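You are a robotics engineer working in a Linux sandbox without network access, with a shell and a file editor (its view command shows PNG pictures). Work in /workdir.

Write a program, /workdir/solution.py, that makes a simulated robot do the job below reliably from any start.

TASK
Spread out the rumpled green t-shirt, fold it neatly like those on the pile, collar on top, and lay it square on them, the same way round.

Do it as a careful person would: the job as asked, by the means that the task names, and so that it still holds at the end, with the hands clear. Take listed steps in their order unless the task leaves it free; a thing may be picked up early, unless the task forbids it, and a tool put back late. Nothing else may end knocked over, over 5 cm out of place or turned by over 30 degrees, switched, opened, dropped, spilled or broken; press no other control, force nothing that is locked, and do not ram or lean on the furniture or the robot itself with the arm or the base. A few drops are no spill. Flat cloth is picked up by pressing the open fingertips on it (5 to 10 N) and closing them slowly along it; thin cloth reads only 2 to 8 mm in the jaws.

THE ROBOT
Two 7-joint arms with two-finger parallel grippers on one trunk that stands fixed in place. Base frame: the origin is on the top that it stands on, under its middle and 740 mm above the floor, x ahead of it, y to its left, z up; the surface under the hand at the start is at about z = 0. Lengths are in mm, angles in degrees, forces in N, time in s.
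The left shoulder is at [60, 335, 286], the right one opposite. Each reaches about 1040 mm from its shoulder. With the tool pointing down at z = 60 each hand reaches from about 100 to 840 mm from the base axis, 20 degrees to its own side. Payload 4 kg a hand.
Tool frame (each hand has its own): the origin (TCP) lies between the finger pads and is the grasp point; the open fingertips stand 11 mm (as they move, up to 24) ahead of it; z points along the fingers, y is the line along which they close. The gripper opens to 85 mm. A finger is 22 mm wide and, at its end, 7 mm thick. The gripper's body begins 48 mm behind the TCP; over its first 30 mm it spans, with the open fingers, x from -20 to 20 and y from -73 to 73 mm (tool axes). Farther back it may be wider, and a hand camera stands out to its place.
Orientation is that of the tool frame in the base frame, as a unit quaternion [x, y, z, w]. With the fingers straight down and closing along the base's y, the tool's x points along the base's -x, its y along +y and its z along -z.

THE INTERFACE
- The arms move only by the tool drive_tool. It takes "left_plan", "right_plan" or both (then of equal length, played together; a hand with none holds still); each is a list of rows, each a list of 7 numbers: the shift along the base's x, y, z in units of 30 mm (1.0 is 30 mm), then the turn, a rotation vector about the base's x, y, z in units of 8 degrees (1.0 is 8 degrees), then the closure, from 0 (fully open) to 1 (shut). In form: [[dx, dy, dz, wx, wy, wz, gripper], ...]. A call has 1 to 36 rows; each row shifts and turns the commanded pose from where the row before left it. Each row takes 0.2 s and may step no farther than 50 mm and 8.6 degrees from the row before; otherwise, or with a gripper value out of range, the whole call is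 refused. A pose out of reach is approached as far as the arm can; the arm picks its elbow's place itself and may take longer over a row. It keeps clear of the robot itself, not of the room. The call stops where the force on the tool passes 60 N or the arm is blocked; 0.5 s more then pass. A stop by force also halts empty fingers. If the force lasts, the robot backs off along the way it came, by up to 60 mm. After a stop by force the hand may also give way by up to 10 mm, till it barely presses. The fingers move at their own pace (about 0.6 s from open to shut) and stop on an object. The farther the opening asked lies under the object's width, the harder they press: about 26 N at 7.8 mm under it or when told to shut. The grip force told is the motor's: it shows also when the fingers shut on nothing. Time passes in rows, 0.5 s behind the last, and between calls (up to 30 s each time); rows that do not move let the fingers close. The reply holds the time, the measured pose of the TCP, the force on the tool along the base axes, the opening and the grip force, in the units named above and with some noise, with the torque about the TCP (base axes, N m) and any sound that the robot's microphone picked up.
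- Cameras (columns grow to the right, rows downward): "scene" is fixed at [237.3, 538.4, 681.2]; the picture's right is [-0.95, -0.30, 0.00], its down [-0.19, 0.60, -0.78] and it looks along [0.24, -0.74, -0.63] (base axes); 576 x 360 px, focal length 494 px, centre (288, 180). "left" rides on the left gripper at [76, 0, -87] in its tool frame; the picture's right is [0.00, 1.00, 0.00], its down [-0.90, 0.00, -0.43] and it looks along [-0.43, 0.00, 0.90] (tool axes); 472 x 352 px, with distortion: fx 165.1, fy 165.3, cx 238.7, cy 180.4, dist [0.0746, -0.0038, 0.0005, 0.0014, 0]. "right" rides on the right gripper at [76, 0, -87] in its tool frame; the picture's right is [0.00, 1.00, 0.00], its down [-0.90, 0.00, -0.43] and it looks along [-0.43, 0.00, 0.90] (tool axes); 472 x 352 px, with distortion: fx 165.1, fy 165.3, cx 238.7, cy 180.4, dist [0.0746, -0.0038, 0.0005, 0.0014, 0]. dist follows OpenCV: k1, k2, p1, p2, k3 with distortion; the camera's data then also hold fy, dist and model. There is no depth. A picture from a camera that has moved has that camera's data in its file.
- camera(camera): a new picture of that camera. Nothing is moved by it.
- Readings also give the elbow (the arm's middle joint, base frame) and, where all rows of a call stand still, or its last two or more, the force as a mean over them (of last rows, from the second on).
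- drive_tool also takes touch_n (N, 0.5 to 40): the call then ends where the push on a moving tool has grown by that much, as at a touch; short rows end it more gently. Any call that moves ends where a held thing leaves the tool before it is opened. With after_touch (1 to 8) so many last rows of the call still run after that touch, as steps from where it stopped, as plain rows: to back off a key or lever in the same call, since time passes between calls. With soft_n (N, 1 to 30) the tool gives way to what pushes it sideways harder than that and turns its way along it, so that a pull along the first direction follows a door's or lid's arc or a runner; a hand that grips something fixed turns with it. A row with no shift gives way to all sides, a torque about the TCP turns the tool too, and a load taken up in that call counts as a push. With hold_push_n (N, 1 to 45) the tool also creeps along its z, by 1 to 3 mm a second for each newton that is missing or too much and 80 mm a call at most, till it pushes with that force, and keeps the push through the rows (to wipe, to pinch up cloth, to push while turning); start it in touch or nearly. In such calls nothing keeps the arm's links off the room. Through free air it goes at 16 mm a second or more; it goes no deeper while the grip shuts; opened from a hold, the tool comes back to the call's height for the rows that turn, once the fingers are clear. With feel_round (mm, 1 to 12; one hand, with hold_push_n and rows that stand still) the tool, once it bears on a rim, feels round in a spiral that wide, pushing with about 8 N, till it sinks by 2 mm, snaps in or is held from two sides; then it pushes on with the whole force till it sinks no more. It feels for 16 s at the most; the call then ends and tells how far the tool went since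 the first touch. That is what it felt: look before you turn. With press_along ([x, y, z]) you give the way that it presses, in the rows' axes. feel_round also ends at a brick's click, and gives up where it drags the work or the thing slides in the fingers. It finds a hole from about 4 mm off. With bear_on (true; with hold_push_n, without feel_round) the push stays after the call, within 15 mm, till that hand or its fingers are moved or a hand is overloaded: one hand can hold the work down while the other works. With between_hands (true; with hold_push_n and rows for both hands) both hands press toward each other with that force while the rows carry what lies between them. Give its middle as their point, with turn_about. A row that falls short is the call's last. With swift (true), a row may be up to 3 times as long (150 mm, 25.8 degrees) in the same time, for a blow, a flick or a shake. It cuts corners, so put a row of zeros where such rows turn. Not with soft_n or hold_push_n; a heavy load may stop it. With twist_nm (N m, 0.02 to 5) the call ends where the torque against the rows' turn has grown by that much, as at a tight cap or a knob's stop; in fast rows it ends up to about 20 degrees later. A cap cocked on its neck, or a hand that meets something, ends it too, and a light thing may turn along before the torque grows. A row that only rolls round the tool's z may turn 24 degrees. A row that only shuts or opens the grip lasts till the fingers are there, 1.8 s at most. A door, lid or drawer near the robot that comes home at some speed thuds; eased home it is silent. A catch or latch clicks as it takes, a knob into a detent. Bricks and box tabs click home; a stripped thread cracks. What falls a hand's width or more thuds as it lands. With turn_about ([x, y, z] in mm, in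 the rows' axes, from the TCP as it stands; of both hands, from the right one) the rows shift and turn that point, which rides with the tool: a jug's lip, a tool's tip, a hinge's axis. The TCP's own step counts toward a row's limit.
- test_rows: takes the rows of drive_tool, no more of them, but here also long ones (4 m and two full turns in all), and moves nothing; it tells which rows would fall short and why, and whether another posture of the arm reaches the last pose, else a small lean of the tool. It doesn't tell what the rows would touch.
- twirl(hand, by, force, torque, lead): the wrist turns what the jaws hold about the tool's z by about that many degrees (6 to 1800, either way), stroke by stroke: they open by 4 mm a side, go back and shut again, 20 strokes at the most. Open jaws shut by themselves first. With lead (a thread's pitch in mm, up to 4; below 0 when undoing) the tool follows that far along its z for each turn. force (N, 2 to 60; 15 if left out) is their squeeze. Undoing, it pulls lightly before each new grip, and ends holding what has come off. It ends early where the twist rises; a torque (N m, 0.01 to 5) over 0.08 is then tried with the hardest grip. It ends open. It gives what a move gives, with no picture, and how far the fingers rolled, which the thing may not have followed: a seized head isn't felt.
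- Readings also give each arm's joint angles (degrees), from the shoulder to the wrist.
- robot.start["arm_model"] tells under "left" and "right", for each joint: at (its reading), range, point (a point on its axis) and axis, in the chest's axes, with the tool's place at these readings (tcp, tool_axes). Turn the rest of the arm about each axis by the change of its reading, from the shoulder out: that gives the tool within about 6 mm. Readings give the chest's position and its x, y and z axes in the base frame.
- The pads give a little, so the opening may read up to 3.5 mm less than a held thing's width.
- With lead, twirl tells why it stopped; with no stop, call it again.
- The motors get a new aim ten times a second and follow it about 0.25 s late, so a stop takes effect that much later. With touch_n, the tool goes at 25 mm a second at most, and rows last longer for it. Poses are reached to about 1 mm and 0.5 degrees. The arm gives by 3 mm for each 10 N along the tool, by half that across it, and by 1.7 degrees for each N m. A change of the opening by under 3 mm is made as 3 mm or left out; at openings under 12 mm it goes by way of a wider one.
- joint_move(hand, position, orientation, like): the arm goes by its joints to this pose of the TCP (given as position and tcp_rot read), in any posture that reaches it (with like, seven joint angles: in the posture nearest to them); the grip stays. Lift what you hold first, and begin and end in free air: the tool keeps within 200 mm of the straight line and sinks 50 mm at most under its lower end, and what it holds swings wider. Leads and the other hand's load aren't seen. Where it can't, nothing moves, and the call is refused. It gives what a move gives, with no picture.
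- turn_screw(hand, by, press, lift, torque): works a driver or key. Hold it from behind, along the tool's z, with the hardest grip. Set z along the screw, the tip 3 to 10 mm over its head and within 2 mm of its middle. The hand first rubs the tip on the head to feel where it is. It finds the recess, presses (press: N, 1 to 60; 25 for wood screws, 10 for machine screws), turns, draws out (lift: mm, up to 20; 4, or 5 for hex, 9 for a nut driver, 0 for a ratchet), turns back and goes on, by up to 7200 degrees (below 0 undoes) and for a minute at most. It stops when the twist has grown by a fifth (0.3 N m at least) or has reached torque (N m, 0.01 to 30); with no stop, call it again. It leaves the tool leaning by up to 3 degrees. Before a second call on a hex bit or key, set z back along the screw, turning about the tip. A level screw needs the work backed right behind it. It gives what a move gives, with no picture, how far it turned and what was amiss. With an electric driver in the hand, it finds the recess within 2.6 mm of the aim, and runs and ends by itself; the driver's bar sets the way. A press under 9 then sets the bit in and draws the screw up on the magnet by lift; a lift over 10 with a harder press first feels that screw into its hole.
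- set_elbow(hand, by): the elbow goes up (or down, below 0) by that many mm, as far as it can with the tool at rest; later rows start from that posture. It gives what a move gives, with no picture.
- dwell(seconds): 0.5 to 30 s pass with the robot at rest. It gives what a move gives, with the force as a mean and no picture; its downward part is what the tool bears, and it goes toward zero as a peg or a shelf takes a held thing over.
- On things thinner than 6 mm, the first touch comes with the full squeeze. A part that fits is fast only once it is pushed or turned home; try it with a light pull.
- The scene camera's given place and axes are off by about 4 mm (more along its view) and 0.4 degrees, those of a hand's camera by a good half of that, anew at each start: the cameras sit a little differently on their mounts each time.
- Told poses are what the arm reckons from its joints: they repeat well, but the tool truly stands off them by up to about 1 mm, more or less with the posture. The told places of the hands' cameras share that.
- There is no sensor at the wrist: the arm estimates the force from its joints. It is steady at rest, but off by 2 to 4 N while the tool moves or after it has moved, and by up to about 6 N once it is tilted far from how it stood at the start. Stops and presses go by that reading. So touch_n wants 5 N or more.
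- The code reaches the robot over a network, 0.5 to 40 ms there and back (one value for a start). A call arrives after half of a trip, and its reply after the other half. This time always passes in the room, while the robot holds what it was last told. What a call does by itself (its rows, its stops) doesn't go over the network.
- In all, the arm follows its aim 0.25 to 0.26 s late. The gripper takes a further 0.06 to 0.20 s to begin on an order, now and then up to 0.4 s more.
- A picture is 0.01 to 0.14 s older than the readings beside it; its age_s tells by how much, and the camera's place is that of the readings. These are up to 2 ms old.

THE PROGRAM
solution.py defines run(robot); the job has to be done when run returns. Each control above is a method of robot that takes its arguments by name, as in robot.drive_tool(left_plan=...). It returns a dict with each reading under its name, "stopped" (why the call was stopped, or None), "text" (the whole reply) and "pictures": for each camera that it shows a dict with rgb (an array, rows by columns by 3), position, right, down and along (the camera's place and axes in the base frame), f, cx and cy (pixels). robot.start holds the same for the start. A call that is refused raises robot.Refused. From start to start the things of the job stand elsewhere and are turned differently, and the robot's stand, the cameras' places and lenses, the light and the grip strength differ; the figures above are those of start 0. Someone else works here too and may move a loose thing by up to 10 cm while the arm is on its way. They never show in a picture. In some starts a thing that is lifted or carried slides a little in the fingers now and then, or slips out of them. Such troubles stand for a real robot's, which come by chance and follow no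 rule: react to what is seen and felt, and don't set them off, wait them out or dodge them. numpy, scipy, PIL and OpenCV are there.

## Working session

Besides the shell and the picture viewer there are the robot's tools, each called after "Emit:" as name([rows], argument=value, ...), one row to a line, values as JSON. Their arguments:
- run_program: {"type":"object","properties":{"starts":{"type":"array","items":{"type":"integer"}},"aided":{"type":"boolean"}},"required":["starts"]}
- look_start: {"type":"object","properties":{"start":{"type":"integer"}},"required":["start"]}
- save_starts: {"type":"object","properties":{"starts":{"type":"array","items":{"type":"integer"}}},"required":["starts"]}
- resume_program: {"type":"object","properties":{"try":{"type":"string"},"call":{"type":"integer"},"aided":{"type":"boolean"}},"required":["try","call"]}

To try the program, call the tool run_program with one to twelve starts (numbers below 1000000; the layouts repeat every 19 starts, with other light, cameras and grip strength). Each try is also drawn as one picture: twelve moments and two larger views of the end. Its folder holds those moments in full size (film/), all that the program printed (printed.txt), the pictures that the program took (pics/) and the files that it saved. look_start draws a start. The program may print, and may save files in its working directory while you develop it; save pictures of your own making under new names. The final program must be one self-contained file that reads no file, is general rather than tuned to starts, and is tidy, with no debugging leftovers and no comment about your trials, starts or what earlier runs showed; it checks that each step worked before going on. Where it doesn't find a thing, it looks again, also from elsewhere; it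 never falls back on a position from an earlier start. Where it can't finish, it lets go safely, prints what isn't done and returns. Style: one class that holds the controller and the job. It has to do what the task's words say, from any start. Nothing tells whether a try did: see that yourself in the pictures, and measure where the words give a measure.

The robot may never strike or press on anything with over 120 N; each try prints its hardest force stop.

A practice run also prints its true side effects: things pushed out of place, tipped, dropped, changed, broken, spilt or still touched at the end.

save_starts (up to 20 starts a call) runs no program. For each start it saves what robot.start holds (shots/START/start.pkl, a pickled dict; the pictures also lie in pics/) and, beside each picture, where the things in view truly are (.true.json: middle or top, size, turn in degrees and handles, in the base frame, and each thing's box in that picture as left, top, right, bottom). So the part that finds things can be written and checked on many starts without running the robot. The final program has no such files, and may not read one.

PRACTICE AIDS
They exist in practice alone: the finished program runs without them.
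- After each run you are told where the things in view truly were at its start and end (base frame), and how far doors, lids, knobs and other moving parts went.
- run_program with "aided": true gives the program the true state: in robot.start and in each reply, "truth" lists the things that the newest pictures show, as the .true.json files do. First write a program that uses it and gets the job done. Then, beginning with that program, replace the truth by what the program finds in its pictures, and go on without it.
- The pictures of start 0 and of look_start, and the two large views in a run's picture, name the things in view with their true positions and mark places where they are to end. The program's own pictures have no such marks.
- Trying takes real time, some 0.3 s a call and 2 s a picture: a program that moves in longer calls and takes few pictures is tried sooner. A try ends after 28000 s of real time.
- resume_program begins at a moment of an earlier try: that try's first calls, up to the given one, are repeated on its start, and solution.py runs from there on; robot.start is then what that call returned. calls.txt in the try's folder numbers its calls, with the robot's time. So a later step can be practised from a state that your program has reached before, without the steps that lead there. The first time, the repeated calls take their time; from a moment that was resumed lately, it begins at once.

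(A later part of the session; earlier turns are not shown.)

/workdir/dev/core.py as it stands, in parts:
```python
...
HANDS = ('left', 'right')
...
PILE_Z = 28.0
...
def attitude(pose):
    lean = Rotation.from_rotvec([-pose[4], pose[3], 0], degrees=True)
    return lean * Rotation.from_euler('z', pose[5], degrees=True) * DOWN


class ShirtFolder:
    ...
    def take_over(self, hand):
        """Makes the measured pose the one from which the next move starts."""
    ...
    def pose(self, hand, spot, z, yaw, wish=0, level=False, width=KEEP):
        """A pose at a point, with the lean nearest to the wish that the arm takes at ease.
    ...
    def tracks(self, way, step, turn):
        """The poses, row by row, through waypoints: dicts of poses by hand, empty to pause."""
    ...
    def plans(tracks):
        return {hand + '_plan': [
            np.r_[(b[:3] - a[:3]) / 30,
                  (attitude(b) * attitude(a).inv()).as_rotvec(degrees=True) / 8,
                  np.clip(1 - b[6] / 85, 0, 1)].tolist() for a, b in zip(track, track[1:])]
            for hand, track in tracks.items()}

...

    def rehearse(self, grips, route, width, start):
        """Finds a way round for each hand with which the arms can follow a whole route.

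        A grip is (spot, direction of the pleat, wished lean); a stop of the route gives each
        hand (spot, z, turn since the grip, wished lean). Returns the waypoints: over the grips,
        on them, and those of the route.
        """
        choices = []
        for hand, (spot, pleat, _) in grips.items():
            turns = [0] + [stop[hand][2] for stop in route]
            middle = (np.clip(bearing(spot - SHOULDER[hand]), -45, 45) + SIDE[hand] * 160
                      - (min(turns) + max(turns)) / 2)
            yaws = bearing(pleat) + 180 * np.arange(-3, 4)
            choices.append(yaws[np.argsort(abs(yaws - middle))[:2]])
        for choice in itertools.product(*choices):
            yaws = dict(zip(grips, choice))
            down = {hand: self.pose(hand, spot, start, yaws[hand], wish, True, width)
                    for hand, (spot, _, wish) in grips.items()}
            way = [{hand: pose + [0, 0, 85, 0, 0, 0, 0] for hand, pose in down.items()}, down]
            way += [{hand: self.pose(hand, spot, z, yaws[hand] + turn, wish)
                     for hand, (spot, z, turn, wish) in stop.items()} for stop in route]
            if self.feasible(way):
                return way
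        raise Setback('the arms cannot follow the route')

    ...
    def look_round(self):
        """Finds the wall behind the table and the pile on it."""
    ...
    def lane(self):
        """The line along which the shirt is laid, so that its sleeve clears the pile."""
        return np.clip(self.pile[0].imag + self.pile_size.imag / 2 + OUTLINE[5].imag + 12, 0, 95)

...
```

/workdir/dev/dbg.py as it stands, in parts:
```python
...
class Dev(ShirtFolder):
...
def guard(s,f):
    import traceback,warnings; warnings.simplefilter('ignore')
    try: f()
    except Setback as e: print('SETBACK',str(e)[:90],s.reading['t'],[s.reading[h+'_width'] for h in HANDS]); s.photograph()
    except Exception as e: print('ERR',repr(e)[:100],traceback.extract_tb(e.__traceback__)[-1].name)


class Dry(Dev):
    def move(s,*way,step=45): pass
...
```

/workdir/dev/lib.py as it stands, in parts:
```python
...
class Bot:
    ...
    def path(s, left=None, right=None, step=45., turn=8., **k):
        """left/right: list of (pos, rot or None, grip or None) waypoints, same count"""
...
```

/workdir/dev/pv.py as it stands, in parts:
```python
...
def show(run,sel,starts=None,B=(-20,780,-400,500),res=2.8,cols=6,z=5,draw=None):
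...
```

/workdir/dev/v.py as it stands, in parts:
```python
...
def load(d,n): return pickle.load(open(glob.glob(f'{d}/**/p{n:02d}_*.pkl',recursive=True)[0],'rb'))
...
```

```bash
cd /workdir; cat dev/dbg.py; echo ------; cat dev/pv.py; echo ------; cat solution.py; echo -----; cat dev/v.py; grep -n "def claim" -A14 dev/mo.py
```

```text
import sys; sys.path.insert(0,'/workdir/dev')
from core import *
from mo import claim
import time
class Dev(ShirtFolder):
    def tr(s,tag,full=False):
        T=[t for t in (s.lasttruth or []) if t['name']=='green t-shirt']
        if T:
            t=T[0]; print(f"{tag} t{s.reading['t']:.0f} open {t.get('lies_open')} top {t.get('top_z')}", np.array(t['corners'])[:,:2].astype(int).tolist() if full else '')
    lasttruth=None
    def photograph(s,hands=HANDS):
        out=[]
        for h in hands:
            r=s.robot.camera(camera=h); s.lasttruth=r.get('truth'); out.append(r['pictures'][h])
        return out
    def squeeze(s,grips,push):
        super().squeeze(grips,push); print(' p',*[s.reading[h+'_width'] for h in grips],end='')
    def follow(s,tracks):
        try: return super().follow(tracks)
        except Setback:
            print([l.replace('out of reach, approached as far as the arm can','')[:130] for l in s.reading['text'].split('\n') if 'short' in l]); raise
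    def stretch(s,most):
        a=abs(s.spot('left')-s.spot('right')); r=super().stretch(most); print(f" st{a:.0f}>{abs(s.spot('left')-s.spot('right')):.0f}",end=''); return r
    def see(s,tag,y=55.,z=4.):
        m,_=s.see_shirt(s.survey(y),z); s.tr(' '+tag); return m
def guard(s,f):
    import traceback,warnings; warnings.simplefilter('ignore')
    try: f()
    except Setback as e: print('SETBACK',str(e)[:90],s.reading['t'],[s.reading[h+'_width'] for h in HANDS]); s.photograph()
    except Exception as e: print('ERR',repr(e)[:100],traceback.extract_tb(e.__traceback__)[-1].name)


class Dry(Dev):
    def move(s,*way,step=45): pass
    def squeeze(s,hands,push): pass
    def holds(s,h,least=0): return True
    def stretch(s,most): return 999
    def feasible(s,way):
        T=s.tracks(way,2000,100)
        try: t=s.robot.test_rows(**s.plans(T))['text']
        except Exception as e: t='REF '+str(e)
        if 'every row' in t and 'short' not in t: print('ok',[int(w[5]) for w in way[1].values()],end='; '); return True
        r=re.search(r'(\w+) hand would fall short.*?\(row (\d+): ([^;]*)',t)
        print('\n  BAD',(r[1][0],r[2]+'/'+str(len(list(T.values())[0])-1),r[3][:32],[T[h][int(r[2])][:6].astype(int).tolist() for h in T]) if r else t[:100],end=' ')
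        return False
------
import sys; sys.path.insert(0,'/workdir/dev')
from core import *
import glob, pickle, json, time, os
from v import sheet, label, ortho, mosaic, grid
class Fake:
    start=pickle.load(open('/workdir/shots/0/start.pkl','rb'))
def pic(f):
    j=json.load(open(f[:-4]+'.json')); p={k:(np.array(v) if isinstance(v,list) else v) for k,v in j.items()}
    p['rgb']=cv2.imread(f)[...,::-1].copy(); return p
def px(z,B,res): return (int(round((B[3]-z.imag)/res)),int(round((B[1]-z.real)/res)))
def dots(im,pts,B,res,col,r=1):
    for z in np.atleast_1d(pts): cv2.circle(im,px(z,B,res),r,col,-1)
def runpics(d):
    """list of (n, [pics]) grouped into consecutive calls"""
    fs=sorted(f for f in glob.glob(d+'/pics/*.png') if 'scene' not in f and not os.path.basename(f).startswith('000')); out=[]
    for f in fs:
        n=int(os.path.basename(f)[:3])
        if out and n==out[-1][0]+1 and len(out[-1][1])==1 and 'right' in f: out[-1][1].append(pic(f))
        else: out.append((n,[pic(f)]))
    return out
def boost(im): return np.clip((im.astype(float)-20)*1.45,0,255).astype(np.uint8)
def show(run,sel,starts=None,B=(-20,780,-400,500),res=2.8,cols=6,z=5,draw=None):
    ims=[]
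    for d in sorted(glob.glob(f'/workdir/runs/{run}_start*'),key=lambda d:int(d.split('start')[1])):
        st=int(d.split('start')[1])
        if starts and st not in starts: continue
        L=runpics(d)
        for i in sel:
            if -len(L)<=i<len(L):
                im=grid(boost(mosaic(L[i][1],B,z=z,res=res)),*B,res,200)
                if draw: draw(im,d,L,i,B,res)
                ims.append(label(im,f's{st} #{i}'))
    sheet(ims,cols)
def setup(L):
    s=ShirtFolder(Fake); s.look_from=lambda *a,**k: list(L[0][1]); s.survey=lambda *a: list(L[1][1]); s.look_round(); return s
def tru(st):
    return [t for t in json.load(open(f'/workdir/shots/{st%19}/pics/000_scene.true.json'))['things'] if 'neck' in t][0]
------
import sys; sys.path.insert(0,'/workdir/dev')
from dbg import *
def poly(pts):
    m=np.zeros(MAP.shape,np.uint8); cv2.fillPoly(m,[np.round(pairs(np.array(pts)-MAP[0,0])[:,::-1]/CELL).astype(np.int32)],1); return m>0
def T(n,g):
    print(n,end=' ')
    try: g()
    except Setback: print('FAIL')
def run(robot):
    d=Dev(robot); ps=d.look_round(); s=Dry(robot); s.aim=d.aim; s.wall,s.pile,s.pile_size=d.wall,d.pile,d.pile_size
    print('lane',s.lane())
    for tw,ti,trl in((90,6,0),(0,-45,0),(0,6,120)):
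        s.twist,s.tilt,s.trail=tw,ti,trl; T('lay',lambda:s.relay(s.see_shirt(ps)[0]))
    f=(complex(55,s.lane()),-1+0j); O=np.r_[OUTLINE,OUTLINE[::-1].conj()]; m=poly(f[0]-O)&(MAP.real<s.wall-10)
    nar=m&(abs(MAP.imag-s.lane())<255)
    for n,g in dict(out=lambda:s.turn_out(nar,f,-1),slv=lambda:s.pull_sleeve(nar,f,-1),sho=lambda:s.pull_shoulders(m,f),hem=lambda:s.pull_hem(m,f),sR=lambda:s.fold_side(m,f,1),sL=lambda:s.fold_side(m,f,-1),
        up=lambda:s.fold_up(m&(abs(MAP.imag-s.lane())<140),f),stack=lambda:s.stack(m&(abs(MAP.imag-s.lane())<140)&(MAP.real<405))).items():
        T(n,g)
-----
import sys; sys.path.insert(0,'/workdir/dev')
from lib import *
import glob
def load(d,n): return pickle.load(open(glob.glob(f'{d}/**/p{n:02d}_*.pkl',recursive=True)[0],'rb'))
def grid(im,x0,x1,y0,y1,res=1.,step=100):
    im=im.copy()
    for x in range(int(np.ceil(x0/step))*step,int(x1)+1,step):
        r=int((x1-x)/res); cv2.line(im,(0,r),(8,r),(255,255,0),1); cv2.putText(im,str(x),(10,r+4),0,.4,(255,255,0),1)
        for y in range(int(np.ceil(y0/step))*step,int(y1)+1,step):
            cv2.circle(im,(int((y1-y)/res),r),1,(255,255,0),-1)
    for y in range(int(np.ceil(y0/step))*step,int(y1)+1,step):
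        c=int((y1-y)/res); cv2.line(im,(c,0),(c,8),(255,255,0),1); cv2.putText(im,str(y),(c-12,20),0,.4,(255,255,0),1)
    return im
def save(name,im): cv2.imwrite('/workdir/dev/'+name,im[...,::-1])
def mosaic(pics,B=(-20,720,-400,520),z=5,res=2.):
    x0,x1,y0,y1=B; X,Y=np.meshgrid(np.arange(x1,x0,-res),np.arange(y1,y0,-res),indexing='ij'); P=np.stack([X,Y,np.full_like(X,z,dtype=float)],-1)
    best=np.full(X.shape,-1e9); out=np.zeros(X.shape+(3,),np.uint8)
    for p in pics:
        u,v=project(p,P); im=ortho(p,*B,z,res)
        m=np.ones((352,472),np.uint8); cv2.fillPoly(m,[np.array([[0,275],[128,238],[168,202],[188,202],[188,235],[170,285],[200,290],[285,290],[312,285],[294,235],[294,200],[314,200],[354,238],[472,275],[472,352],[0,352]])],0)
        ok=cv2.remap(m,u.astype(np.float32),v.astype(np.float32),cv2.INTER_NEAREST)>0
        sc=np.where(ok,-np.linalg.norm(P[...,:2]-p['position'][:2],axis=-1),-1e9); sel=sc>best; out[sel]=im[sel]; best[sel]=sc[sel]
    return out
def looks(d):
    fs=sorted(glob.glob(d+'/p*_left*.pkl')); out=[]
    for f in fs:
        n=int(f.split('/')[-1][1:3]); g=glob.glob(f'{d}/p{n+1:02d}_right*.pkl')
        if g: out.append([pickle.load(open(x,'rb'))['pic'] for x in (f,g[0])])
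    return out
def sheet(ims,cols,name='a.png'):
    h=max(i.shape[0] for i in ims); w=max(i.shape[1] for i in ims)
    ims=[cv2.copyMakeBorder(i,0,h-i.shape[0],0,w-i.shape[1],0) for i in ims]; ims+=[np.zeros_like(ims[0])]*(-len(ims)%cols)
    save(name,np.vstack([np.hstack(ims[i:i+cols]) for i in range(0,len(ims),cols)]))
def label(im,t):
    im=np.ascontiguousarray(im); cv2.putText(im,t,(4,im.shape[0]-6),0,.55,(255,0,0),2); return im
def allsheet(run,cols=4,res=2.3,B=(-20,720,-400,520)):
    ims=[]
    for d in sorted(glob.glob(f'/workdir/runs/{run}_*'),key=lambda d:open(d+'/printed.txt').read()[:12]):
        v=open(d+'/printed.txt').read().split('\n')[0][-10:]
        for i,ps in enumerate(looks(d)): ims.append(label(grid(mosaic(ps,B,res=res),*B,res,200),f'{v} #{i}'))
    sheet(ims,cols)
8:def claim(tag):
9-    os.makedirs('/tmp/claims',exist_ok=True)
10-    for i in range(99):
11-        try: os.close(os.open(f'/tmp/claims/{tag}_{i}',os.O_CREAT|os.O_EXCL)); return i
12-        except FileExistsError: pass
13-class Mo:
14-    def __init__(s,robot,wall=695.):
15-        s.r=robot; s.last=robot.start; s.n=0; s.wall=wall; s.log=[]; s.q={}; s.t0=time.time()
16-        for h in HANDS:
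17-            s.q[h]=np.array([0,0,0,0,0,0,robot.start[h+'_width'] if robot.start[h+'_width']>10 else 0.]); s.q[h][5]=0; s.sync(h,True)
18-    def sync(s,h,first=False):
19-        R=Rot.from_quat(s.last[h+'_tcp_rot']); up=-R.apply([0,0,1]); t=np.degrees(np.arccos(np.clip(up[2],-1,1)))
20-        lean=t*up[:2]/max(np.linalg.norm(up[:2]),1e-9); yaw=az(-(attitude(lean,0)*DOWN.inv()).inv().apply(R.apply([1,0,0]))[:2])
21-        ref=s.q[h][5]
22-        if first: ref=az(np.array(s.last[h+'_position'][:2])-[60,335*SIDE[h]])+SIDE[h]*(165-s.last[h+'_joint angles'][6])
```

View /workdir/start0/pics/000_scene.png

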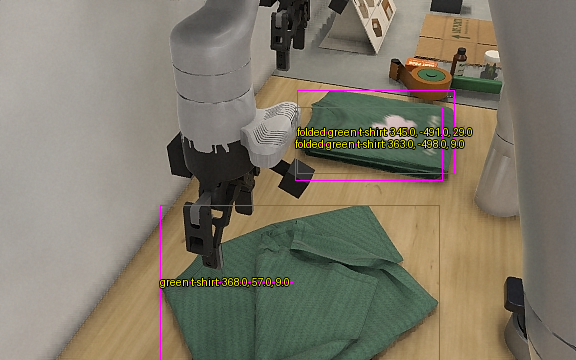

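```bash
cd /workdir; cat > dev/t.py <<'E'
from pv import *
show('010',[1,2,3],starts=[0,1,2,3],cols=6)
E
cd dev; python t.py; cat ../runs/012_start3/printed.txt; cat ../runs/012_start18/printed.txt; nproc
```

```text
lane 0.0
lay ok [202, -127]; lay ok [202, -127]; lay ok [202, -127]; out ok [180]; slv ok [90]; sho ok [180, -180]; hem ok [180, -180]; sR ok [-180, 145]; sL ok [180, -145]; up ok [180, -180]; stack 
  BAD ('l', '9/9', 'the arm would meet the other arm', [[163, -439, 78, 0, 39, 91], [167, -639, 78, 0, -4, -88]]) 
  BAD ('l', '10/10', 'the arm would meet the other arm', [[163, -439, 78, 0, 39, 91], [167, -639, 78, 0, -4, -268]]) 
  BAD ('l', '11/11', 'the arm would meet the other arm', [[163, -439, 78, 0, 39, 271], [167, -639, 78, 0, -4, -88]]) 
  BAD ('l', '11/11', 'the arm would meet the other arm', [[163, -439, 78, 0, 39, 271], [167, -639, 78, 0, -4, -268]]) FAIL
lane 0.0
lay ok [184, -144]; lay ok [184, -144]; lay ok [184, -144]; out ok [180]; slv ok [90]; sho ok [180, -180]; hem ok [180, -180]; sR ok [-180, 145]; sL ok [180, -145]; up ok [180, -180]; stack 
  BAD ('r', '6/9', 'joint 1 at its end (1 is at the ', [[575, -439, 447, -26, 66, 91], [579, -639, 447, -15, 4, -88]]) 
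  BAD ('r', '7/10', 'joint 1 at its end (1 is at the ', [[575, -439, 447, -26, 66, 91], [579, -639, 447, -15, 4, -268]]) 
  BAD ('l', '11/11', 'the arm would meet the other arm', [[215, -446, 78, 0, 39, 271], [219, -646, 78, 0, -4, -88]]) 
  BAD ('r', '8/11', 'joint 1 at its end (1 is at the ', [[575, -439, 447, -26, 66, 271], [579, -639, 447, -15, 4, -268]]) FAIL
2
```

View /workdir/dev/a.png

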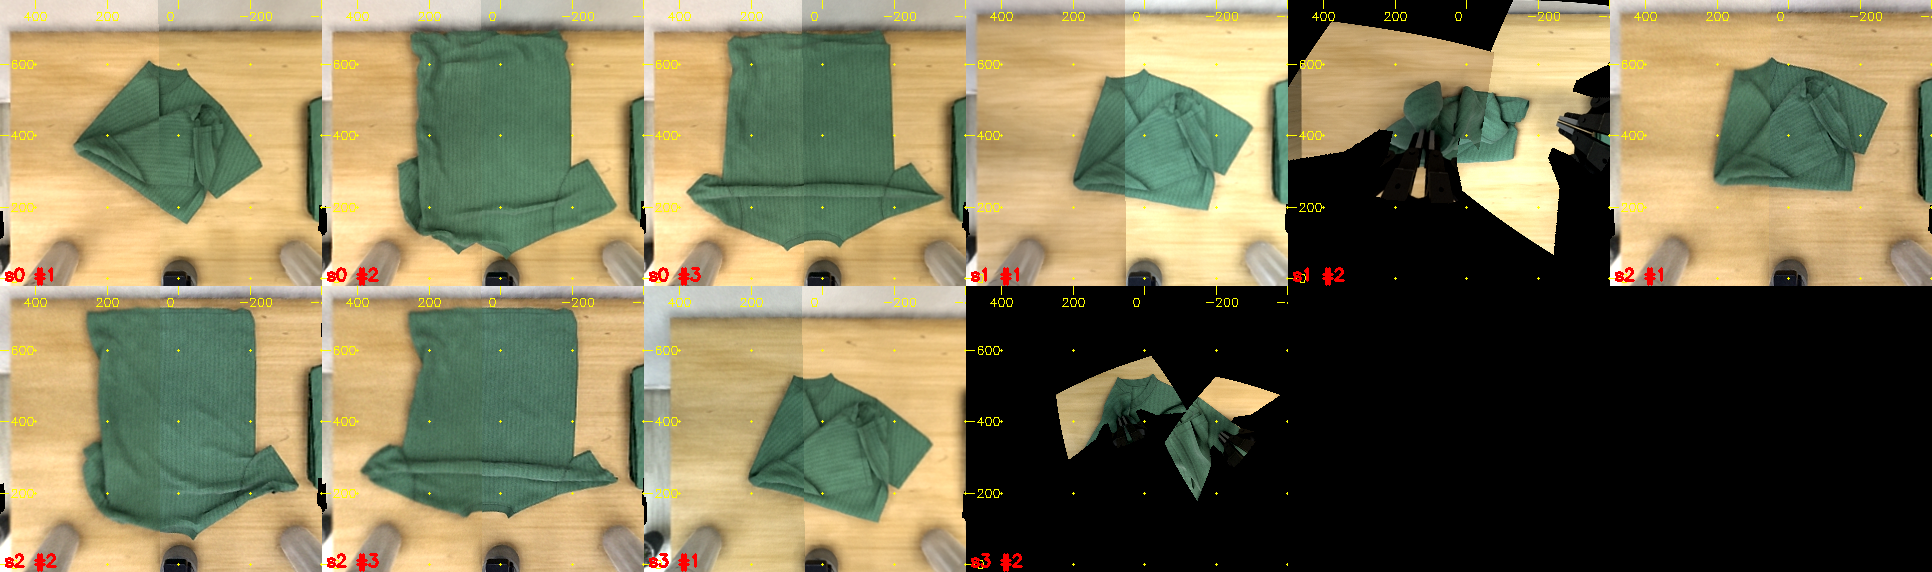

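```bash
cd /workdir; cat > solution.py <<'E'
import sys; sys.path.insert(0,'/workdir/dev')
from dbg import *
def run(robot):
    s=Dev(robot); ps=s.look_round()
    centre,toward=s.pile; length=s.pile_size.real
    fold=complex(410,s.lane()); axis=-1+0j; high=PILE_Z+length+70
    for across in (105,80):
      for ly in (25,40,50):
        row=[]
        for lx,rx,ry in ((0,0,-5),(20,0,-5),(0,0,-20),(20,0,-20),(20,20,-20),(35,20,0),(0,25,0),(0,25,15),(35,35,15),(-20,20,0)):
            def st(spot,z,k): return {'left':s.pose('left',spot+1j*across,z,90,complex(lx*k,ly)),'right':s.pose('right',spot-1j*across,z,-90,complex(rx*k,ry*max(k,.3)))}
            way=[st(fold,140,0),st(fold,55,0),st(fold-90,high,0),st(centre+length/2+15,high,0),st(centre,PILE_Z+32+length/2,.5),st(centre-length/2+5,PILE_Z+50,1),st(centre-length/2+5,PILE_Z+150,1)]
            T=s.tracks(way,2000,100); t=robot.test_rows(**s.plans(T))['text']
            r=re.search(r'(\w+) hand would fall short.*?\(row (\d+): ([^;]*)',t)
            row.append('ok' if not r else r[1][0]+str(int(r[2])-len(T['left'])+1)+('m' if 'meet' in r[3] else 'j'+r[3][6] if 'joint' in r[3][:6] else 'r'))
        print(across,ly,*row)
    print([w[h][:5].astype(int).tolist() for w in way[3:6] for h in HANDS])
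E
```

```text
(no output)
```

Emit:
run_program(starts=[3,18,0,1], aided=true)

```text
start 3: the program ran to its end; ended at 9 s after 66 calls; force stops 0; side effects: none; picture: runs/013_start3/film.png
truly, at the start (base frame, mm): green t-shirt middle [306.0, -22.0, 9.0], its own corners (two of the hem, then the upper outer ends) [[229.0, -146.0, 10.0], [388.0, -112.0, 38.0], [363.0, -299.0, 1.0], [209.0, -42.0, 7.0]], the middle of its top edge [525.0, 50.0, 2.0], 39% lying open; folded green t-shirt middle [345.0, -541.0, 29.0], turned -89.0 degrees; folded green t-shirt middle [363.0, -548.0, 9.0], turned -91.0 degrees
truly, at the end (base frame, mm): green t-shirt middle [306.0, -22.0, 9.0], its own corners (two of the hem, then the upper outer ends) [[229.0, -146.0, 10.0], [388.0, -112.0, 38.0], [363.0, -299.0, 1.0], [209.0, -42.0, 7.0]], the middle of its top edge [525.0, 50.0, 2.0], 39% lying open
105 25 l-2m l0m l-2m l-2m l-2m r-3j1 l-2m l-2m l-2m l-2m
105 40 l-1m r-3j1 l-1m r-3j1 l0m r-3j1 l-1m l-1m r-3j1 l-1m
105 50 l-1m r-3j1 l-1m r-3j1 r-3j1 r-3j1 l-1m l-1m r-3j1 l-1m
80 25 l-2m l-2m l-2m l0m l-2m r-3j1 l-2m l-2m l0m l-2m
80 40 l-1m r-3j1 l-1m r-3j1 l0m r-3j1 l-2m l-2m r-3j1 l-2m
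80 50 l0m r-3j1 l0m r-3j1 r-3j1 r-3j1 l0m l0m r-3j1 l-1m
[[531, -455, 453, -17, 70], [531, -615, 453, -7, 4], [338, -455, 237, -9, 50], [338, -615, 237, 10, 0], [165, -455, 78, -19, 50], [165, -615, 78, 20, 0]]

start 18: the program ran to its end; ended at 7 s after 66 calls; force stops 0; side effects: none; picture: runs/013_start18/film.png
truly, at the start (base frame, mm): green t-shirt middle [426.0, -6.0, 9.0], its own corners (two of the hem, then the upper outer ends) [[315.0, -102.0, 10.0], [477.0, -117.0, 38.0], [397.0, -288.0, 1.0], [326.0, 4.0, 7.0]], the middle of its top edge [656.0, -3.0, 2.0], 39% lying open; folded green t-shirt middle [395.0, -541.0, 29.0], turned -89.0 degrees; folded green t-shirt middle [413.0, -548.0, 9.0], turned -91.0 degrees
truly, at the end (base frame, mm): green t-shirt middle [426.0, -6.0, 9.0], its own corners (two of the hem, then the upper outer ends) [[315.0, -102.0, 10.0], [477.0, -117.0, 38.0], [397.0, -288.0, 1.0], [326.0, 4.0, 7.0]], the middle of its top edge [656.0, -3.0, 2.0], 39% lying open
105 25 l-1m r-3j1 l-1m r-3j1 r-3j1 r-3j1 l-2m l-2m r-3j1 l-2m
105 40 l0m r-3j1 l0m r-3j1 r-3j1 r-3j1 l-1m l-2m r-3j1 l-1m
105 50 r-3j1 r-3j1 r-3j1 r-3j1 r-3j1 r-3j1 l0m l0m r-3j1 l0m
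80 25 l-1m r-3j1 l-1m l0m l0m r-3j1 l-1m r-3j1 r-3j1 l-2m
80 40 l0m r-3j1 l-1m r-3j1 r-3j1 r-3j1 l-1m l-1m r-3j1 l-1m
80 50 l0m r-3j1 l0m r-3j1 r-3j1 r-3j1 l0m l0m r-3j1 l-1m
[[577, -463, 447, -27, 75], [577, -623, 447, -12, 7], [387, -463, 234, -9, 50], [387, -623, 234, 10, 0], [217, -463, 78, -19, 50], [217, -623, 78, 20, 0]]

start 0: the program ran to its end; ended at 9 s after 66 calls; force stops 0; side effects: none; picture: runs/013_start0/film.png
truly, at the start (base frame, mm): green t-shirt middle [368.0, 57.0, 9.0], its own corners (two of the hem, then the upper outer ends) [[257.0, -39.0, 10.0], [419.0, -54.0, 38.0], [339.0, -225.0, 1.0], [268.0, 67.0, 7.0]], the middle of its top edge [598.0, 60.0, 2.0], 39% lying open; folded green t-shirt middle [345.0, -491.0, 29.0], turned -89.0 degrees; folded green t-shirt middle [363.0, -498.0, 9.0], turned -91.0 degrees
truly, at the end (base frame, mm): green t-shirt middle [368.0, 57.0, 9.0], its own corners (two of the hem, then the upper outer ends) [[257.0, -39.0, 10.0], [419.0, -54.0, 38.0], [339.0, -225.0, 1.0], [268.0, 67.0, 7.0]], the middle of its top edge [598.0, 60.0, 2.0], 39% lying open
105 25 l-1m l0m l-1m l0m l0m ok l-1m l-1m ok l-1m
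105 40 l-1m l-1m l-1m l-1m l-1m ok l-1m l-1m ok l-1m
105 50 l-1m l-1m l-1m l-1m l-1m ok l-1m l-1m ok l-1m
80 25 l-1m ok l-1m ok ok ok l-1m l-1m ok l-1m
80 40 l-1m ok l-1m ok ok ok l-1m l-1m ok l-1m
80 50 l-1m ok l-1m ok ok ok l-1m l-1m ok l-1m
[[535, -413, 452, -9, 67], [535, -573, 452, -5, 5], [342, -413, 237, -9, 50], [342, -573, 237, 10, 0], [170, -413, 78, -19, 50], [170, -573, 78, 20, 0]]

start 1: the program ran to its end; ended at 7 s after 66 calls; force stops 0; side effects: none; picture: runs/013_start1/film.png
truly, at the start (base frame, mm): green t-shirt middle [357.0, -19.0, 9.0], its own corners (two of the hem, then the upper outer ends) [[294.0, -151.0, 10.0], [449.0, -99.0, 38.0], [445.0, -288.0, 1.0], [262.0, -50.0, 7.0]], the middle of its top edge [566.0, 78.0, 2.0], 39% lying open; folded green t-shirt middle [395.0, -491.0, 29.0], turned -89.0 degrees; folded green t-shirt middle [413.0, -498.0, 9.0], turned -91.0 degrees
truly, at the end (base frame, mm): green t-shirt middle [357.0, -19.0, 9.0], its own corners (two of the hem, then the upper outer ends) [[294.0, -151.0, 10.0], [449.0, -99.0, 38.0], [445.0, -288.0, 1.0], [262.0, -50.0, 7.0]], the middle of its top edge [566.0, 78.0, 2.0], 39% lying open
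105 25 ok ok ok ok ok ok ok ok ok l-1m
105 40 ok ok ok ok ok ok ok ok ok l0m
105 50 ok ok ok ok ok ok ok ok ok l0m
80 25 ok ok ok ok ok ok ok ok ok l-1m
80 40 ok ok ok ok ok ok ok ok ok ok
80 50 ok ok ok ok ok ok ok ok ok l0m
[[581, -410, 451, -19, 67], [581, -570, 451, -10, 4], [390, -410, 236, -9, 50], [390, -570, 236, 10, 0], [218, -410, 78, -19, 50], [218, -570, 78, 20, 0]]
```

```bash
cd /workdir; python -c "
import pickle
s=pickle.load(open('shots/0/start.pkl','rb'))
m=s['arm_model']
for h in ('left','right'):
    print(h, m[h].keys() if hasattr(m[h],'keys') else type(m[h]))
    J=m[h]['joints'] if 'joints' in m[h] else m[h]
    for j in J: print(j)
"; cat runs/013_start3/calls.txt | sed -n 1,12p | cut -c1-300; ls runs/013_start3
```

```text
left dict_keys(['at', 'range', 'point', 'axis', 'slides', 'tcp', 'tool_axes'])
at
range
point
axis
slides
tcp
tool_axes
right dict_keys(['at', 'range', 'point', 'axis', 'slides', 'tcp', 'tool_axes'])
at
range
point
axis
slides
tcp
tool_axes
1 3.1 s drive_tool
2 3.1 s camera
3 3.1 s camera
4 6.2 s drive_tool
5 6.2 s camera
6 6.2 s camera
7 6.5 s test_rows
8 6.5 s test_rows
9 6.6 s test_rows
10 6.6 s test_rows
11 6.7 s test_rows
12 6.7 s test_rows
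calls.txt
film
film.png
pics
printed.txt
solution.py
```

```bash
cd /workdir; python -c "
import pickle,numpy as np
s=pickle.load(open('shots/0/start.pkl','rb'))
m=s['arm_model']
for h in ('left','right'):
    for k,v in m[h].items(): print(h,k,np.round(v,2).tolist() if k!='slides' else v)
"
```

```text
left at [-3.58, 18.15, -36.08, 94.64, 11.24, 70.77, 145.11]
left range [[-175.0, 175.0], [-126.0, 126.0], [-175.0, 175.0], [2.0, 145.0], [-175.0, 175.0], [-117.0, 117.0], [-175.0, 175.0]]
left point [[60.0, 330.0, -128.3], [59.7, 335.4, 0.0], [124.7, 345.8, 199.9], [186.8, 344.6, 401.0], [345.2, 226.7, 333.9], [427.3, 169.4, 299.2], [427.5, 169.2, 131.7]]
left axis [[0.0, 0.0, -1.0], [-0.06, 1.0, 0.0], [0.31, 0.02, 0.95], [0.51, 0.84, -0.18], [0.78, -0.54, -0.33], [0.57, 0.82, 0.0], [0.0, -0.0, -1.0]]
left slides [False, False, False, False, False, False, False]
left tcp [427.8, 169.2, -10.3]
left tool_axes [[-1.0, -0.0, -0.0], [-0.0, 1.0, -0.0], [0.0, -0.0, -1.0]]
right at [-27.89, 29.19, -62.73, 84.2, 25.99, 82.18, 144.66]
right range [[-175.0, 175.0], [-126.0, 126.0], [-175.0, 175.0], [2.0, 145.0], [-175.0, 175.0], [-117.0, 117.0], [-175.0, 175.0]]
right point [[60.0, -330.0, -128.3], [57.5, -334.8, 0.0], [145.2, -388.4, 183.7], [232.8, -431.5, 370.1], [398.5, -307.3, 345.0], [484.0, -246.5, 330.7], [484.3, -246.3, 163.3]]
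right axis [[0.0, 0.0, 1.0], [0.47, 0.88, 0.0], [-0.43, 0.23, -0.87], [-0.47, 0.77, 0.43], [-0.81, -0.57, 0.13], [-0.58, 0.82, -0.0], [-0.0, -0.0, 1.0]]
right slides [False, False, False, False, False, False, False]
right tcp [484.6, -246.3, 21.2]
right tool_axes [[-1.0, 0.0, -0.0], [0.0, 1.0, 0.0], [0.0, 0.0, -1.0]]
```

```bash
cd /workdir; cat > solution.py <<'E'
import sys; sys.path.insert(0,'/workdir/dev')
from dbg import *
def run(robot):
    s=Dev(robot); ps=s.look_round()
    centre,toward=s.pile; length=s.pile_size.real
    fold=complex(410,s.lane()); axis=-1+0j; high=PILE_Z+length+60; far=centre+length/2+15
    for across in (105,85):
      for ly in (15,25,40):
        row=[]
        for lx,rx,ry in ((0,0,-5),(10,0,-5),(20,0,-5),(30,0,-5),(40,0,-5),(20,0,-20),(30,0,-20),(20,20,-5),(30,20,-5),(30,30,-5),(40,30,-5)):
            def st(spot,z,k): return {'left':s.pose('left',spot+1j*across,z,90,complex(lx*k,ly)),'right':s.pose('right',spot-1j*across,z,-90,complex(rx*k,ry*max(k,.3)))}
            way=[st(fold,140,0),st(fold,55,0),st(fold-30,280,0),st(complex(far.real,fold.imag),high,0),st(complex(far.real,-250),high,0),st(far,high,0),st(centre,PILE_Z+32+length/2,.7),st(centre-length/2+5,PILE_Z+50,1),st(centre-length/2+5,PILE_Z+150,1)]
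            T=s.tracks(way,2000,100); t=robot.test_rows(**s.plans(T))['text']
            r=re.findall(r'(\w+) hand would fall short.*?\(row (\d+): ([^;]*)',t)
            row.append('ok' if not r else '+'.join(q[0][0]+str(int(q[1])-len(T['left'])+1)+('m' if 'meet' in q[2] else 'j'+q[2][6] if 'joint' in q[2][:6] else 'r') for q in r))
        print(across,ly,*row)
E
```

```text
(no output)
```

Emit:
run_program(starts=[3,18,0,16], aided=true)

```text
start 3: the program ran to its end; ended at 10 s after 72 calls; force stops 0; side effects: none; picture: runs/014_start3/film.png
truly, at the start (base frame, mm): green t-shirt middle [306.0, -22.0, 9.0], its own corners (two of the hem, then the upper outer ends) [[229.0, -146.0, 10.0], [388.0, -112.0, 38.0], [363.0, -299.0, 1.0], [209.0, -42.0, 7.0]], the middle of its top edge [525.0, 50.0, 2.0], 39% lying open; folded green t-shirt middle [345.0, -541.0, 29.0], turned -89.0 degrees; folded green t-shirt middle [363.0, -548.0, 9.0], turned -91.0 degrees
truly, at the end (base frame, mm): green t-shirt middle [306.0, -22.0, 9.0], its own corners (two of the hem, then the upper outer ends) [[229.0, -146.0, 10.0], [388.0, -112.0, 38.0], [363.0, -299.0, 1.0], [209.0, -42.0, 7.0]], the middle of its top edge [525.0, 50.0, 2.0], 39% lying open
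105 15 l-3m+r-3j1 l-3m+r-3j1 l-3m+r-3j1 l-3m+r-3j1 l-3m+r-3j1 l-3m+r-3j1 l-3m+r-3j1 l-3m+r-3j1 l-3m+r-3j1 l-3m+r-3j1 l-3m+r-3j1
105 25 l-2m+r-3j1 l-2m+r-3j1 l0m+r-3j1 r-3j1 r-3j1 l-2m+r-3j1 r-3j1 l-2m+r-3j1 r-3j1 l0m+r-3j1 r-3j1
105 40 l-1m+r-3j1 l0m+r-3j1 r-3j1 r-3j1 r-3j1 l0m+r-3j1 r-3j1 l0m+r-3j1 r-3j1 r-3j1 r-3j1
85 15 l-3m+r-3m l-3m+r-3m l-3m+r-3m l-3m+r-3m l-3m+r-3m l-3m+r-3j1 l-3m+r-3j1 l-3m+r-3m l-3m+r-3m l-3m+r-3m l-3m+r-3m
85 25 l-3m+r-3j1 l-3m+r-3j1 l-3m+r-3j1 l-3m+r-3j1 l-3m+r-3j1 l-2m+r-3j1 r-3j1 l-3m+r-3j1 l-3m+r-3j1 l-3m+r-3j1 l-3m+r-3j1
85 40 l-2m+r-3j1 l-2m+r-3j1 r-3j1 r-3j1 r-3j1 l0m+r-3j1 r-3j1 l0m+r-3j1 r-3j1 r-3j1 r-3j1

start 18: the program ran to its end; ended at 8 s after 72 calls; force stops 0; side effects: none; picture: runs/014_start18/film.png
truly, at the start (base frame, mm): green t-shirt middle [426.0, -6.0, 9.0], its own corners (two of the hem, then the upper outer ends) [[315.0, -102.0, 10.0], [477.0, -117.0, 38.0], [397.0, -288.0, 1.0], [326.0, 4.0, 7.0]], the middle of its top edge [656.0, -3.0, 2.0], 39% lying open; folded green t-shirt middle [395.0, -541.0, 29.0], turned -89.0 degrees; folded green t-shirt middle [413.0, -548.0, 9.0], turned -91.0 degrees
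truly, at the end (base frame, mm): green t-shirt middle [426.0, -6.0, 9.0], its own corners (two of the hem, then the upper outer ends) [[315.0, -102.0, 10.0], [477.0, -117.0, 38.0], [397.0, -288.0, 1.0], [326.0, 4.0, 7.0]], the middle of its top edge [656.0, -3.0, 2.0], 39% lying open
105 15 l-2m+r-3j1 l-2m+r-3j1 l-2m+r-3j1 l-2m+r-3j1 l-2m+r-3j1 l-2m+r-3j1 r-3j1 l-2m+r-3j1 l-2m+r-3j1 l-2m+r-3j1 l-2m+r-3j1
105 25 l-2m+r-3j1 l0m+r-3j1 r-3j1 r-3j1 r-3j1 r-3j1 r-3j1 l-1m+r-3j1 r-3j1 r-3j1 r-3j1
105 40 l-1m+r-3j1 r-3j1 r-3j1 r-3j1 r-3j1 r-3j1 r-3j1 r-3j1 r-3j1 r-3j1 r-3j1
85 15 l-2m+r-3j1 l-2m+r-3j1 l0m+r-3j1 r-3j1 r-3j1 l-2m+r-3j1 l0m+r-3j1 l-2m+r-3j1 l0m+r-3j1 l0m+r-3j1 r-3j1
85 25 l-2m+r-3j1 l-2m+r-3j1 r-3j1 r-3j1 r-3j1 l0m+r-3j1 r-3j1 l-2m+r-3j1 l-2m+r-3j1 l0m+r-3j1 r-3j1
85 40 l0m+r-3j1 l0m+r-3j1 r-3j1 r-3j1 r-3j1 r-3j1 r-3j1 l0m+r-3j1 r-3j1 r-3j1 r-3j1

start 0: the program ran to its end; ended at 9 s after 72 calls; force stops 0; side effects: none; picture: runs/014_start0/film.png
truly, at the start (base frame, mm): green t-shirt middle [368.0, 57.0, 9.0], its own corners (two of the hem, then the upper outer ends) [[257.0, -39.0, 10.0], [419.0, -54.0, 38.0], [339.0, -225.0, 1.0], [268.0, 67.0, 7.0]], the middle of its top edge [598.0, 60.0, 2.0], 39% lying open; folded green t-shirt middle [345.0, -491.0, 29.0], turned -89.0 degrees; folded green t-shirt middle [363.0, -498.0, 9.0], turned -91.0 degrees
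truly, at the end (base frame, mm): green t-shirt middle [368.0, 57.0, 9.0], its own corners (two of the hem, then the upper outer ends) [[257.0, -39.0, 10.0], [419.0, -54.0, 38.0], [339.0, -225.0, 1.0], [268.0, 67.0, 7.0]], the middle of its top edge [598.0, 60.0, 2.0], 39% lying open
105 15 l-1m l-1m ok ok ok ok ok ok ok ok ok
105 25 l-1m l-1m l0m ok ok l0m ok l0m ok ok ok
105 40 l-1m l-1m l-1m ok ok l-1m ok l-1m ok ok ok
85 15 l0m ok ok ok ok ok ok ok ok ok ok
85 25 l-1m l0m ok ok ok ok ok ok ok ok ok
85 40 l-1m l-1m ok ok ok ok ok ok ok ok ok

start 16: the program ran to its end; ended at 8 s after 72 calls; force stops 0; side effects: none; picture: runs/014_start16/film.png
truly, at the start (base frame, mm): green t-shirt middle [395.0, 64.0, 9.0], its own corners (two of the hem, then the upper outer ends) [[312.0, -57.0, 10.0], [473.0, -30.0, 38.0], [439.0, -216.0, 1.0], [296.0, 48.0, 7.0]], the middle of its top edge [617.0, 126.0, 2.0], 39% lying open; folded green t-shirt middle [345.0, -441.0, 29.0], turned -89.0 degrees; folded green t-shirt middle [363.0, -448.0, 9.0], turned -91.0 degrees
truly, at the end (base frame, mm): green t-shirt middle [395.0, 64.0, 9.0], its own corners (two of the hem, then the upper outer ends) [[312.0, -57.0, 10.0], [473.0, -30.0, 38.0], [439.0, -216.0, 1.0], [296.0, 48.0, 7.0]], the middle of its top edge [617.0, 126.0, 2.0], 39% lying open
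105 15 l-1m l-1m l-1m l0m ok l-1m l0m l-1m l0m l0m ok
105 25 l-1m l-1m l-1m l0m ok l-1m l0m l-1m l0m l0m ok
105 40 l-1m l-1m l-1m l0m ok l-1m l0m l-1m l0m l0m ok
85 15 l-1m l-1m l-1m ok ok l-1m ok l-1m l0m ok ok
85 25 l-1m l-1m l-1m ok ok l-1m ok l-1m l0m ok ok
85 40 l-1m l-1m l-1m l0m ok l-1m l0m l-1m l0m l0m ok
```

```bash
cd /workdir; cat > solution.py <<'E'
import sys; sys.path.insert(0,'/workdir/dev')
from dbg import *
def run(robot):
    s=Dev(robot); ps=s.look_round()
    centre,toward=s.pile; length=s.pile_size.real
    fold=complex(410,s.lane()); axis=-1+0j; high=PILE_Z+length+60; far=centre+length/2+15
    across,ly,lx,rx,ry=95,35,30,0,-10
    def st(spot,z,k): return {'left':s.pose('left',spot+1j*across,z,90,complex(lx*k,ly)),'right':s.pose('right',spot-1j*across,z,-90,complex(rx*k,ry*max(k,.3)))}
    way=[st(fold,160,0),st(fold-30,280,0),st(complex(far.real,fold.imag),high,0),st(complex(far.real,-250),high,0),st(far,high,0),st(centre,PILE_Z+62+length/2,.7),st(centre-length/2+5,PILE_Z+80,1),st(centre-length/2+5,PILE_Z+150,1)]
    T=s.tracks(way,2000,100); print(robot.test_rows(**s.plans(T))['text'][:700])
    def job():
        for w in way:
            try: s.move(w)
            finally: print(w['right'][:5].astype(int).tolist(),np.int0(s.reading['right_joint angles']).tolist() if hasattr(np,'int0') else [int(a) for a in s.reading['right_joint angles']],[int(a) for a in s.reading['right_elbow']])
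    guard(s,job)
E
```

```text
(no output)
```

Emit:
run_program(starts=[3,18], aided=true)

```text
start 3: the program ran to its end; ended at 19 s after 14 calls; force stops 0; side effects: none; picture: runs/015_start3/film.png
truly, at the start (base frame, mm): green t-shirt middle [306.0, -22.0, 9.0], its own corners (two of the hem, then the upper outer ends) [[229.0, -146.0, 10.0], [388.0, -112.0, 38.0], [363.0, -299.0, 1.0], [209.0, -42.0, 7.0]], the middle of its top edge [525.0, 50.0, 2.0], 39% lying open; folded green t-shirt middle [345.0, -541.0, 29.0], turned -89.0 degrees; folded green t-shirt middle [363.0, -548.0, 9.0], turned -91.0 degrees
truly, at the end (base frame, mm): green t-shirt middle [306.0, -22.0, 9.0], its own corners (two of the hem, then the upper outer ends) [[229.0, -146.0, 10.0], [388.0, -112.0, 38.0], [363.0, -299.0, 1.0], [209.0, -42.0, 7.0]], the middle of its top edge [525.0, 50.0, 2.0], 39% lying open
left hand would fall short: row 5, 6 (row 5: the arm would meet the other arm; short by 46.0 mm and 5.0 degrees; another posture of the arm reaches the last pose)
right hand would fall short: row 5, 6, 7, 8 (row 5: joint 1, 6 at its end (1 is at the shoulder); short by 108.0 mm and 2.0 degrees; another posture of the arm reaches the last pose)
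[410, -95, 160, 0, -2] [-113, -33, -125, 104, -34, 58, 92] [140, -109, 635]
[380, -95, 280, 0, -2] [-103, -21, -117, 95, -22, 74, 79] [81, -171, 674]
[531, -95, 443, -5, -2] [-134, -33, -123, 43, -31, 107, 82] [215, -149, 632]
[531, -345, 443, -2, -2] [-157, -28, -120, 53, -29, 107, 113] [244, -238, 652]
['right hand : row 5 (row 5: joint 1, 6 at its end (1 is at the shoulder); short by 25.0 mm and 0.0 degrees)']
[531, -631, 443, -7, 2] [-175, -42, -86, 48, -56, 117, 144] [347, -297, 592]
SETBACK the left hand fell short of [ 531. -441.  443.  -25.   60.   90.] 18.5 [85.3, 85.3]

start 18: the program ran to its end; ended at 18 s after 14 calls; force stops 0; side effects: none; picture: runs/015_start18/film.png
truly, at the start (base frame, mm): green t-shirt middle [426.0, -6.0, 9.0], its own corners (two of the hem, then the upper outer ends) [[315.0, -102.0, 10.0], [477.0, -117.0, 38.0], [397.0, -288.0, 1.0], [326.0, 4.0, 7.0]], the middle of its top edge [656.0, -3.0, 2.0], 39% lying open; folded green t-shirt middle [395.0, -541.0, 29.0], turned -89.0 degrees; folded green t-shirt middle [413.0, -548.0, 9.0], turned -91.0 degrees
truly, at the end (base frame, mm): green t-shirt middle [426.0, -6.0, 9.0], its own corners (two of the hem, then the upper outer ends) [[315.0, -102.0, 10.0], [477.0, -117.0, 38.0], [397.0, -288.0, 1.0], [326.0, 4.0, 7.0]], the middle of its top edge [656.0, -3.0, 2.0], 39% lying open; folded green t-shirt middle [395.0, -541.0, 29.0], turned -89.0 degrees
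right hand would fall short: row 5, 6, 7, 8 (row 5: joint 1, 6 at its end (1 is at the shoulder); short by 124.0 mm and 5.0 degrees; another posture of the arm reaches the last pose)
[410, -95, 160, 0, -2] [-105, -43, -105, 104, -47, 69, 104] [124, -41, 586]
[380, -95, 280, 0, -2] [-94, -33, -95, 95, -36, 82, 94] [67, -91, 632]
[577, -95, 437, -7, -5] [-137, -40, -109, 37, -49, 110, 86] [258, -132, 599]
[577, -345, 437, -5, -2] [-159, -37, -107, 46, -44, 111, 116] [296, -225, 618]
['right hand : row 5 (row 5: joint 1 at its end (1 is at the shoulder); short by 40.0 mm and 1.0 degrees)']
[577, -638, 437, -15, 2] [-175, -42, -90, 46, -60, 112, 138] [348, -296, 590]
SETBACK the left hand fell short of [ 578. -448.  438.  -27.   68.   90.] 17.6 [85.3, 85.3]
```

```bash
cd /workdir; python - <<'E'
import re
s=open('dev/core.py').read()
s=s.replace('''    def rehearse(self, grips, route, width, start):''','''    def reset_shoulders(self):
        """Brings an arm whose elbow has gone over its shoulder back to the usual posture."""
        for hand in HANDS:
            joints = np.array(self.reading[hand + '_joint angles'])
            if joints[1] < 0:
                joints[:3] = joints[0] % 360 - 180, -joints[1], joints[2] % 360 - 180
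                try:
                    self.reading = self.robot.joint_move(
                        hand=hand, position=self.aim[hand][:3].tolist(), like=joints.tolist(),
                        orientation=attitude(self.aim[hand]).as_quat().tolist())
                except self.robot.Refused:
                    continue
                self.take_over(hand)

    def rehearse(self, grips, route, width, start):''')
open('dev/core.py','w').write(s)
s=open('solution.py').read()
s=s.replace("    centre,toward=","""    J=lambda:print(s.reading['t'],*[[int(a) for a in s.reading[h+'_joint angles']] for h in HANDS]); J(); s.reset_shoulders(); J()
    centre,toward=""")
open('solution.py','w').write(s)
E
```

```text
(no output)
```

Emit:
run_program(starts=[3,18], aided=true)

```text
start 3: the program ran to its end; ended at 32 s after 15 calls; force stops 0; side effects: none; picture: runs/016_start3/film.png
truly, at the start (base frame, mm): green t-shirt middle [306.0, -22.0, 9.0], its own corners (two of the hem, then the upper outer ends) [[229.0, -146.0, 10.0], [388.0, -112.0, 38.0], [363.0, -299.0, 1.0], [209.0, -42.0, 7.0]], the middle of its top edge [525.0, 50.0, 2.0], 39% lying open; folded green t-shirt middle [345.0, -541.0, 29.0], turned -89.0 degrees; folded green t-shirt middle [363.0, -548.0, 9.0], turned -91.0 degrees
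truly, at the end (base frame, mm): green t-shirt middle [306.0, -22.0, 9.0], its own corners (two of the hem, then the upper outer ends) [[229.0, -146.0, 10.0], [388.0, -112.0, 38.0], [363.0, -299.0, 1.0], [209.0, -42.0, 7.0]], the middle of its top edge [525.0, 50.0, 2.0], 39% lying open
5.6 [-1, -1, -17, 82, 0, 95, 74] [-94, -10, -111, 74, -9, 97, 70]
23.0 [158, 4, 149, 83, -1, 95, 81] [87, 5, 60, 77, -2, 96, 62]
every row is in reach
[410, -95, 160, 0, -2] [68, 30, 51, 106, -31, 56, 88] [149, -130, 645]
[380, -95, 280, 0, -2] [78, 18, 59, 98, -18, 72, 74] [94, -199, 683]
[531, -95, 443, -5, -2] [49, 32, 56, 46, -30, 106, 80] [218, -159, 637]
['left hand : row 5 (row 5: joint 1 at its end (1 is at the shoulder); short by 33.0 mm and 0.0 degrees)']
[531, -345, 443, -2, -2] [31, 25, 56, 57, -25, 104, 105] [222, -239, 662]
SETBACK the left hand fell short of [ 531. -155.  443.   -2.   35.   90.] 32.4 [85.3, 85.3]

start 18: the program ran to its end; ended at 32 s after 15 calls; force stops 0; side effects: none; picture: runs/016_start18/film.png
truly, at the start (base frame, mm): green t-shirt middle [426.0, -6.0, 9.0], its own corners (two of the hem, then the upper outer ends) [[315.0, -102.0, 10.0], [477.0, -117.0, 38.0], [397.0, -288.0, 1.0], [326.0, 4.0, 7.0]], the middle of its top edge [656.0, -3.0, 2.0], 39% lying open; folded green t-shirt middle [395.0, -541.0, 29.0], turned -89.0 degrees; folded green t-shirt middle [413.0, -548.0, 9.0], turned -91.0 degrees
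truly, at the end (base frame, mm): green t-shirt middle [426.0, -6.0, 9.0], its own corners (two of the hem, then the upper outer ends) [[315.0, -102.0, 10.0], [477.0, -117.0, 38.0], [397.0, -288.0, 1.0], [326.0, 4.0, 7.0]], the middle of its top edge [656.0, -3.0, 2.0], 39% lying open
5.4 [-9, -1, -24, 82, 0, 95, 74] [-86, -24, -82, 74, -24, 103, 87]
23.7 [155, 3, 146, 83, -1, 96, 80] [102, 20, 100, 77, -20, 101, 83]
every row is in reach
[410, -95, 160, 0, -2] [77, 40, 72, 107, -45, 66, 101] [128, -61, 602]
[380, -95, 280, 0, -2] [90, 29, 84, 99, -32, 79, 89] [69, -119, 650]
[577, -95, 437, -7, -5] [46, 39, 69, 40, -46, 108, 84] [254, -141, 607]
['left hand : row 5 (row 5: joint 1 at its end (1 is at the shoulder); short by 36.0 mm and 1.0 degrees)']
[577, -345, 437, -5, -2] [30, 34, 70, 50, -40, 108, 109] [274, -214, 629]
SETBACK the left hand fell short of [ 578. -155.  438.   -5.   40.   90.] 31.8 [85.3, 85.3]
```

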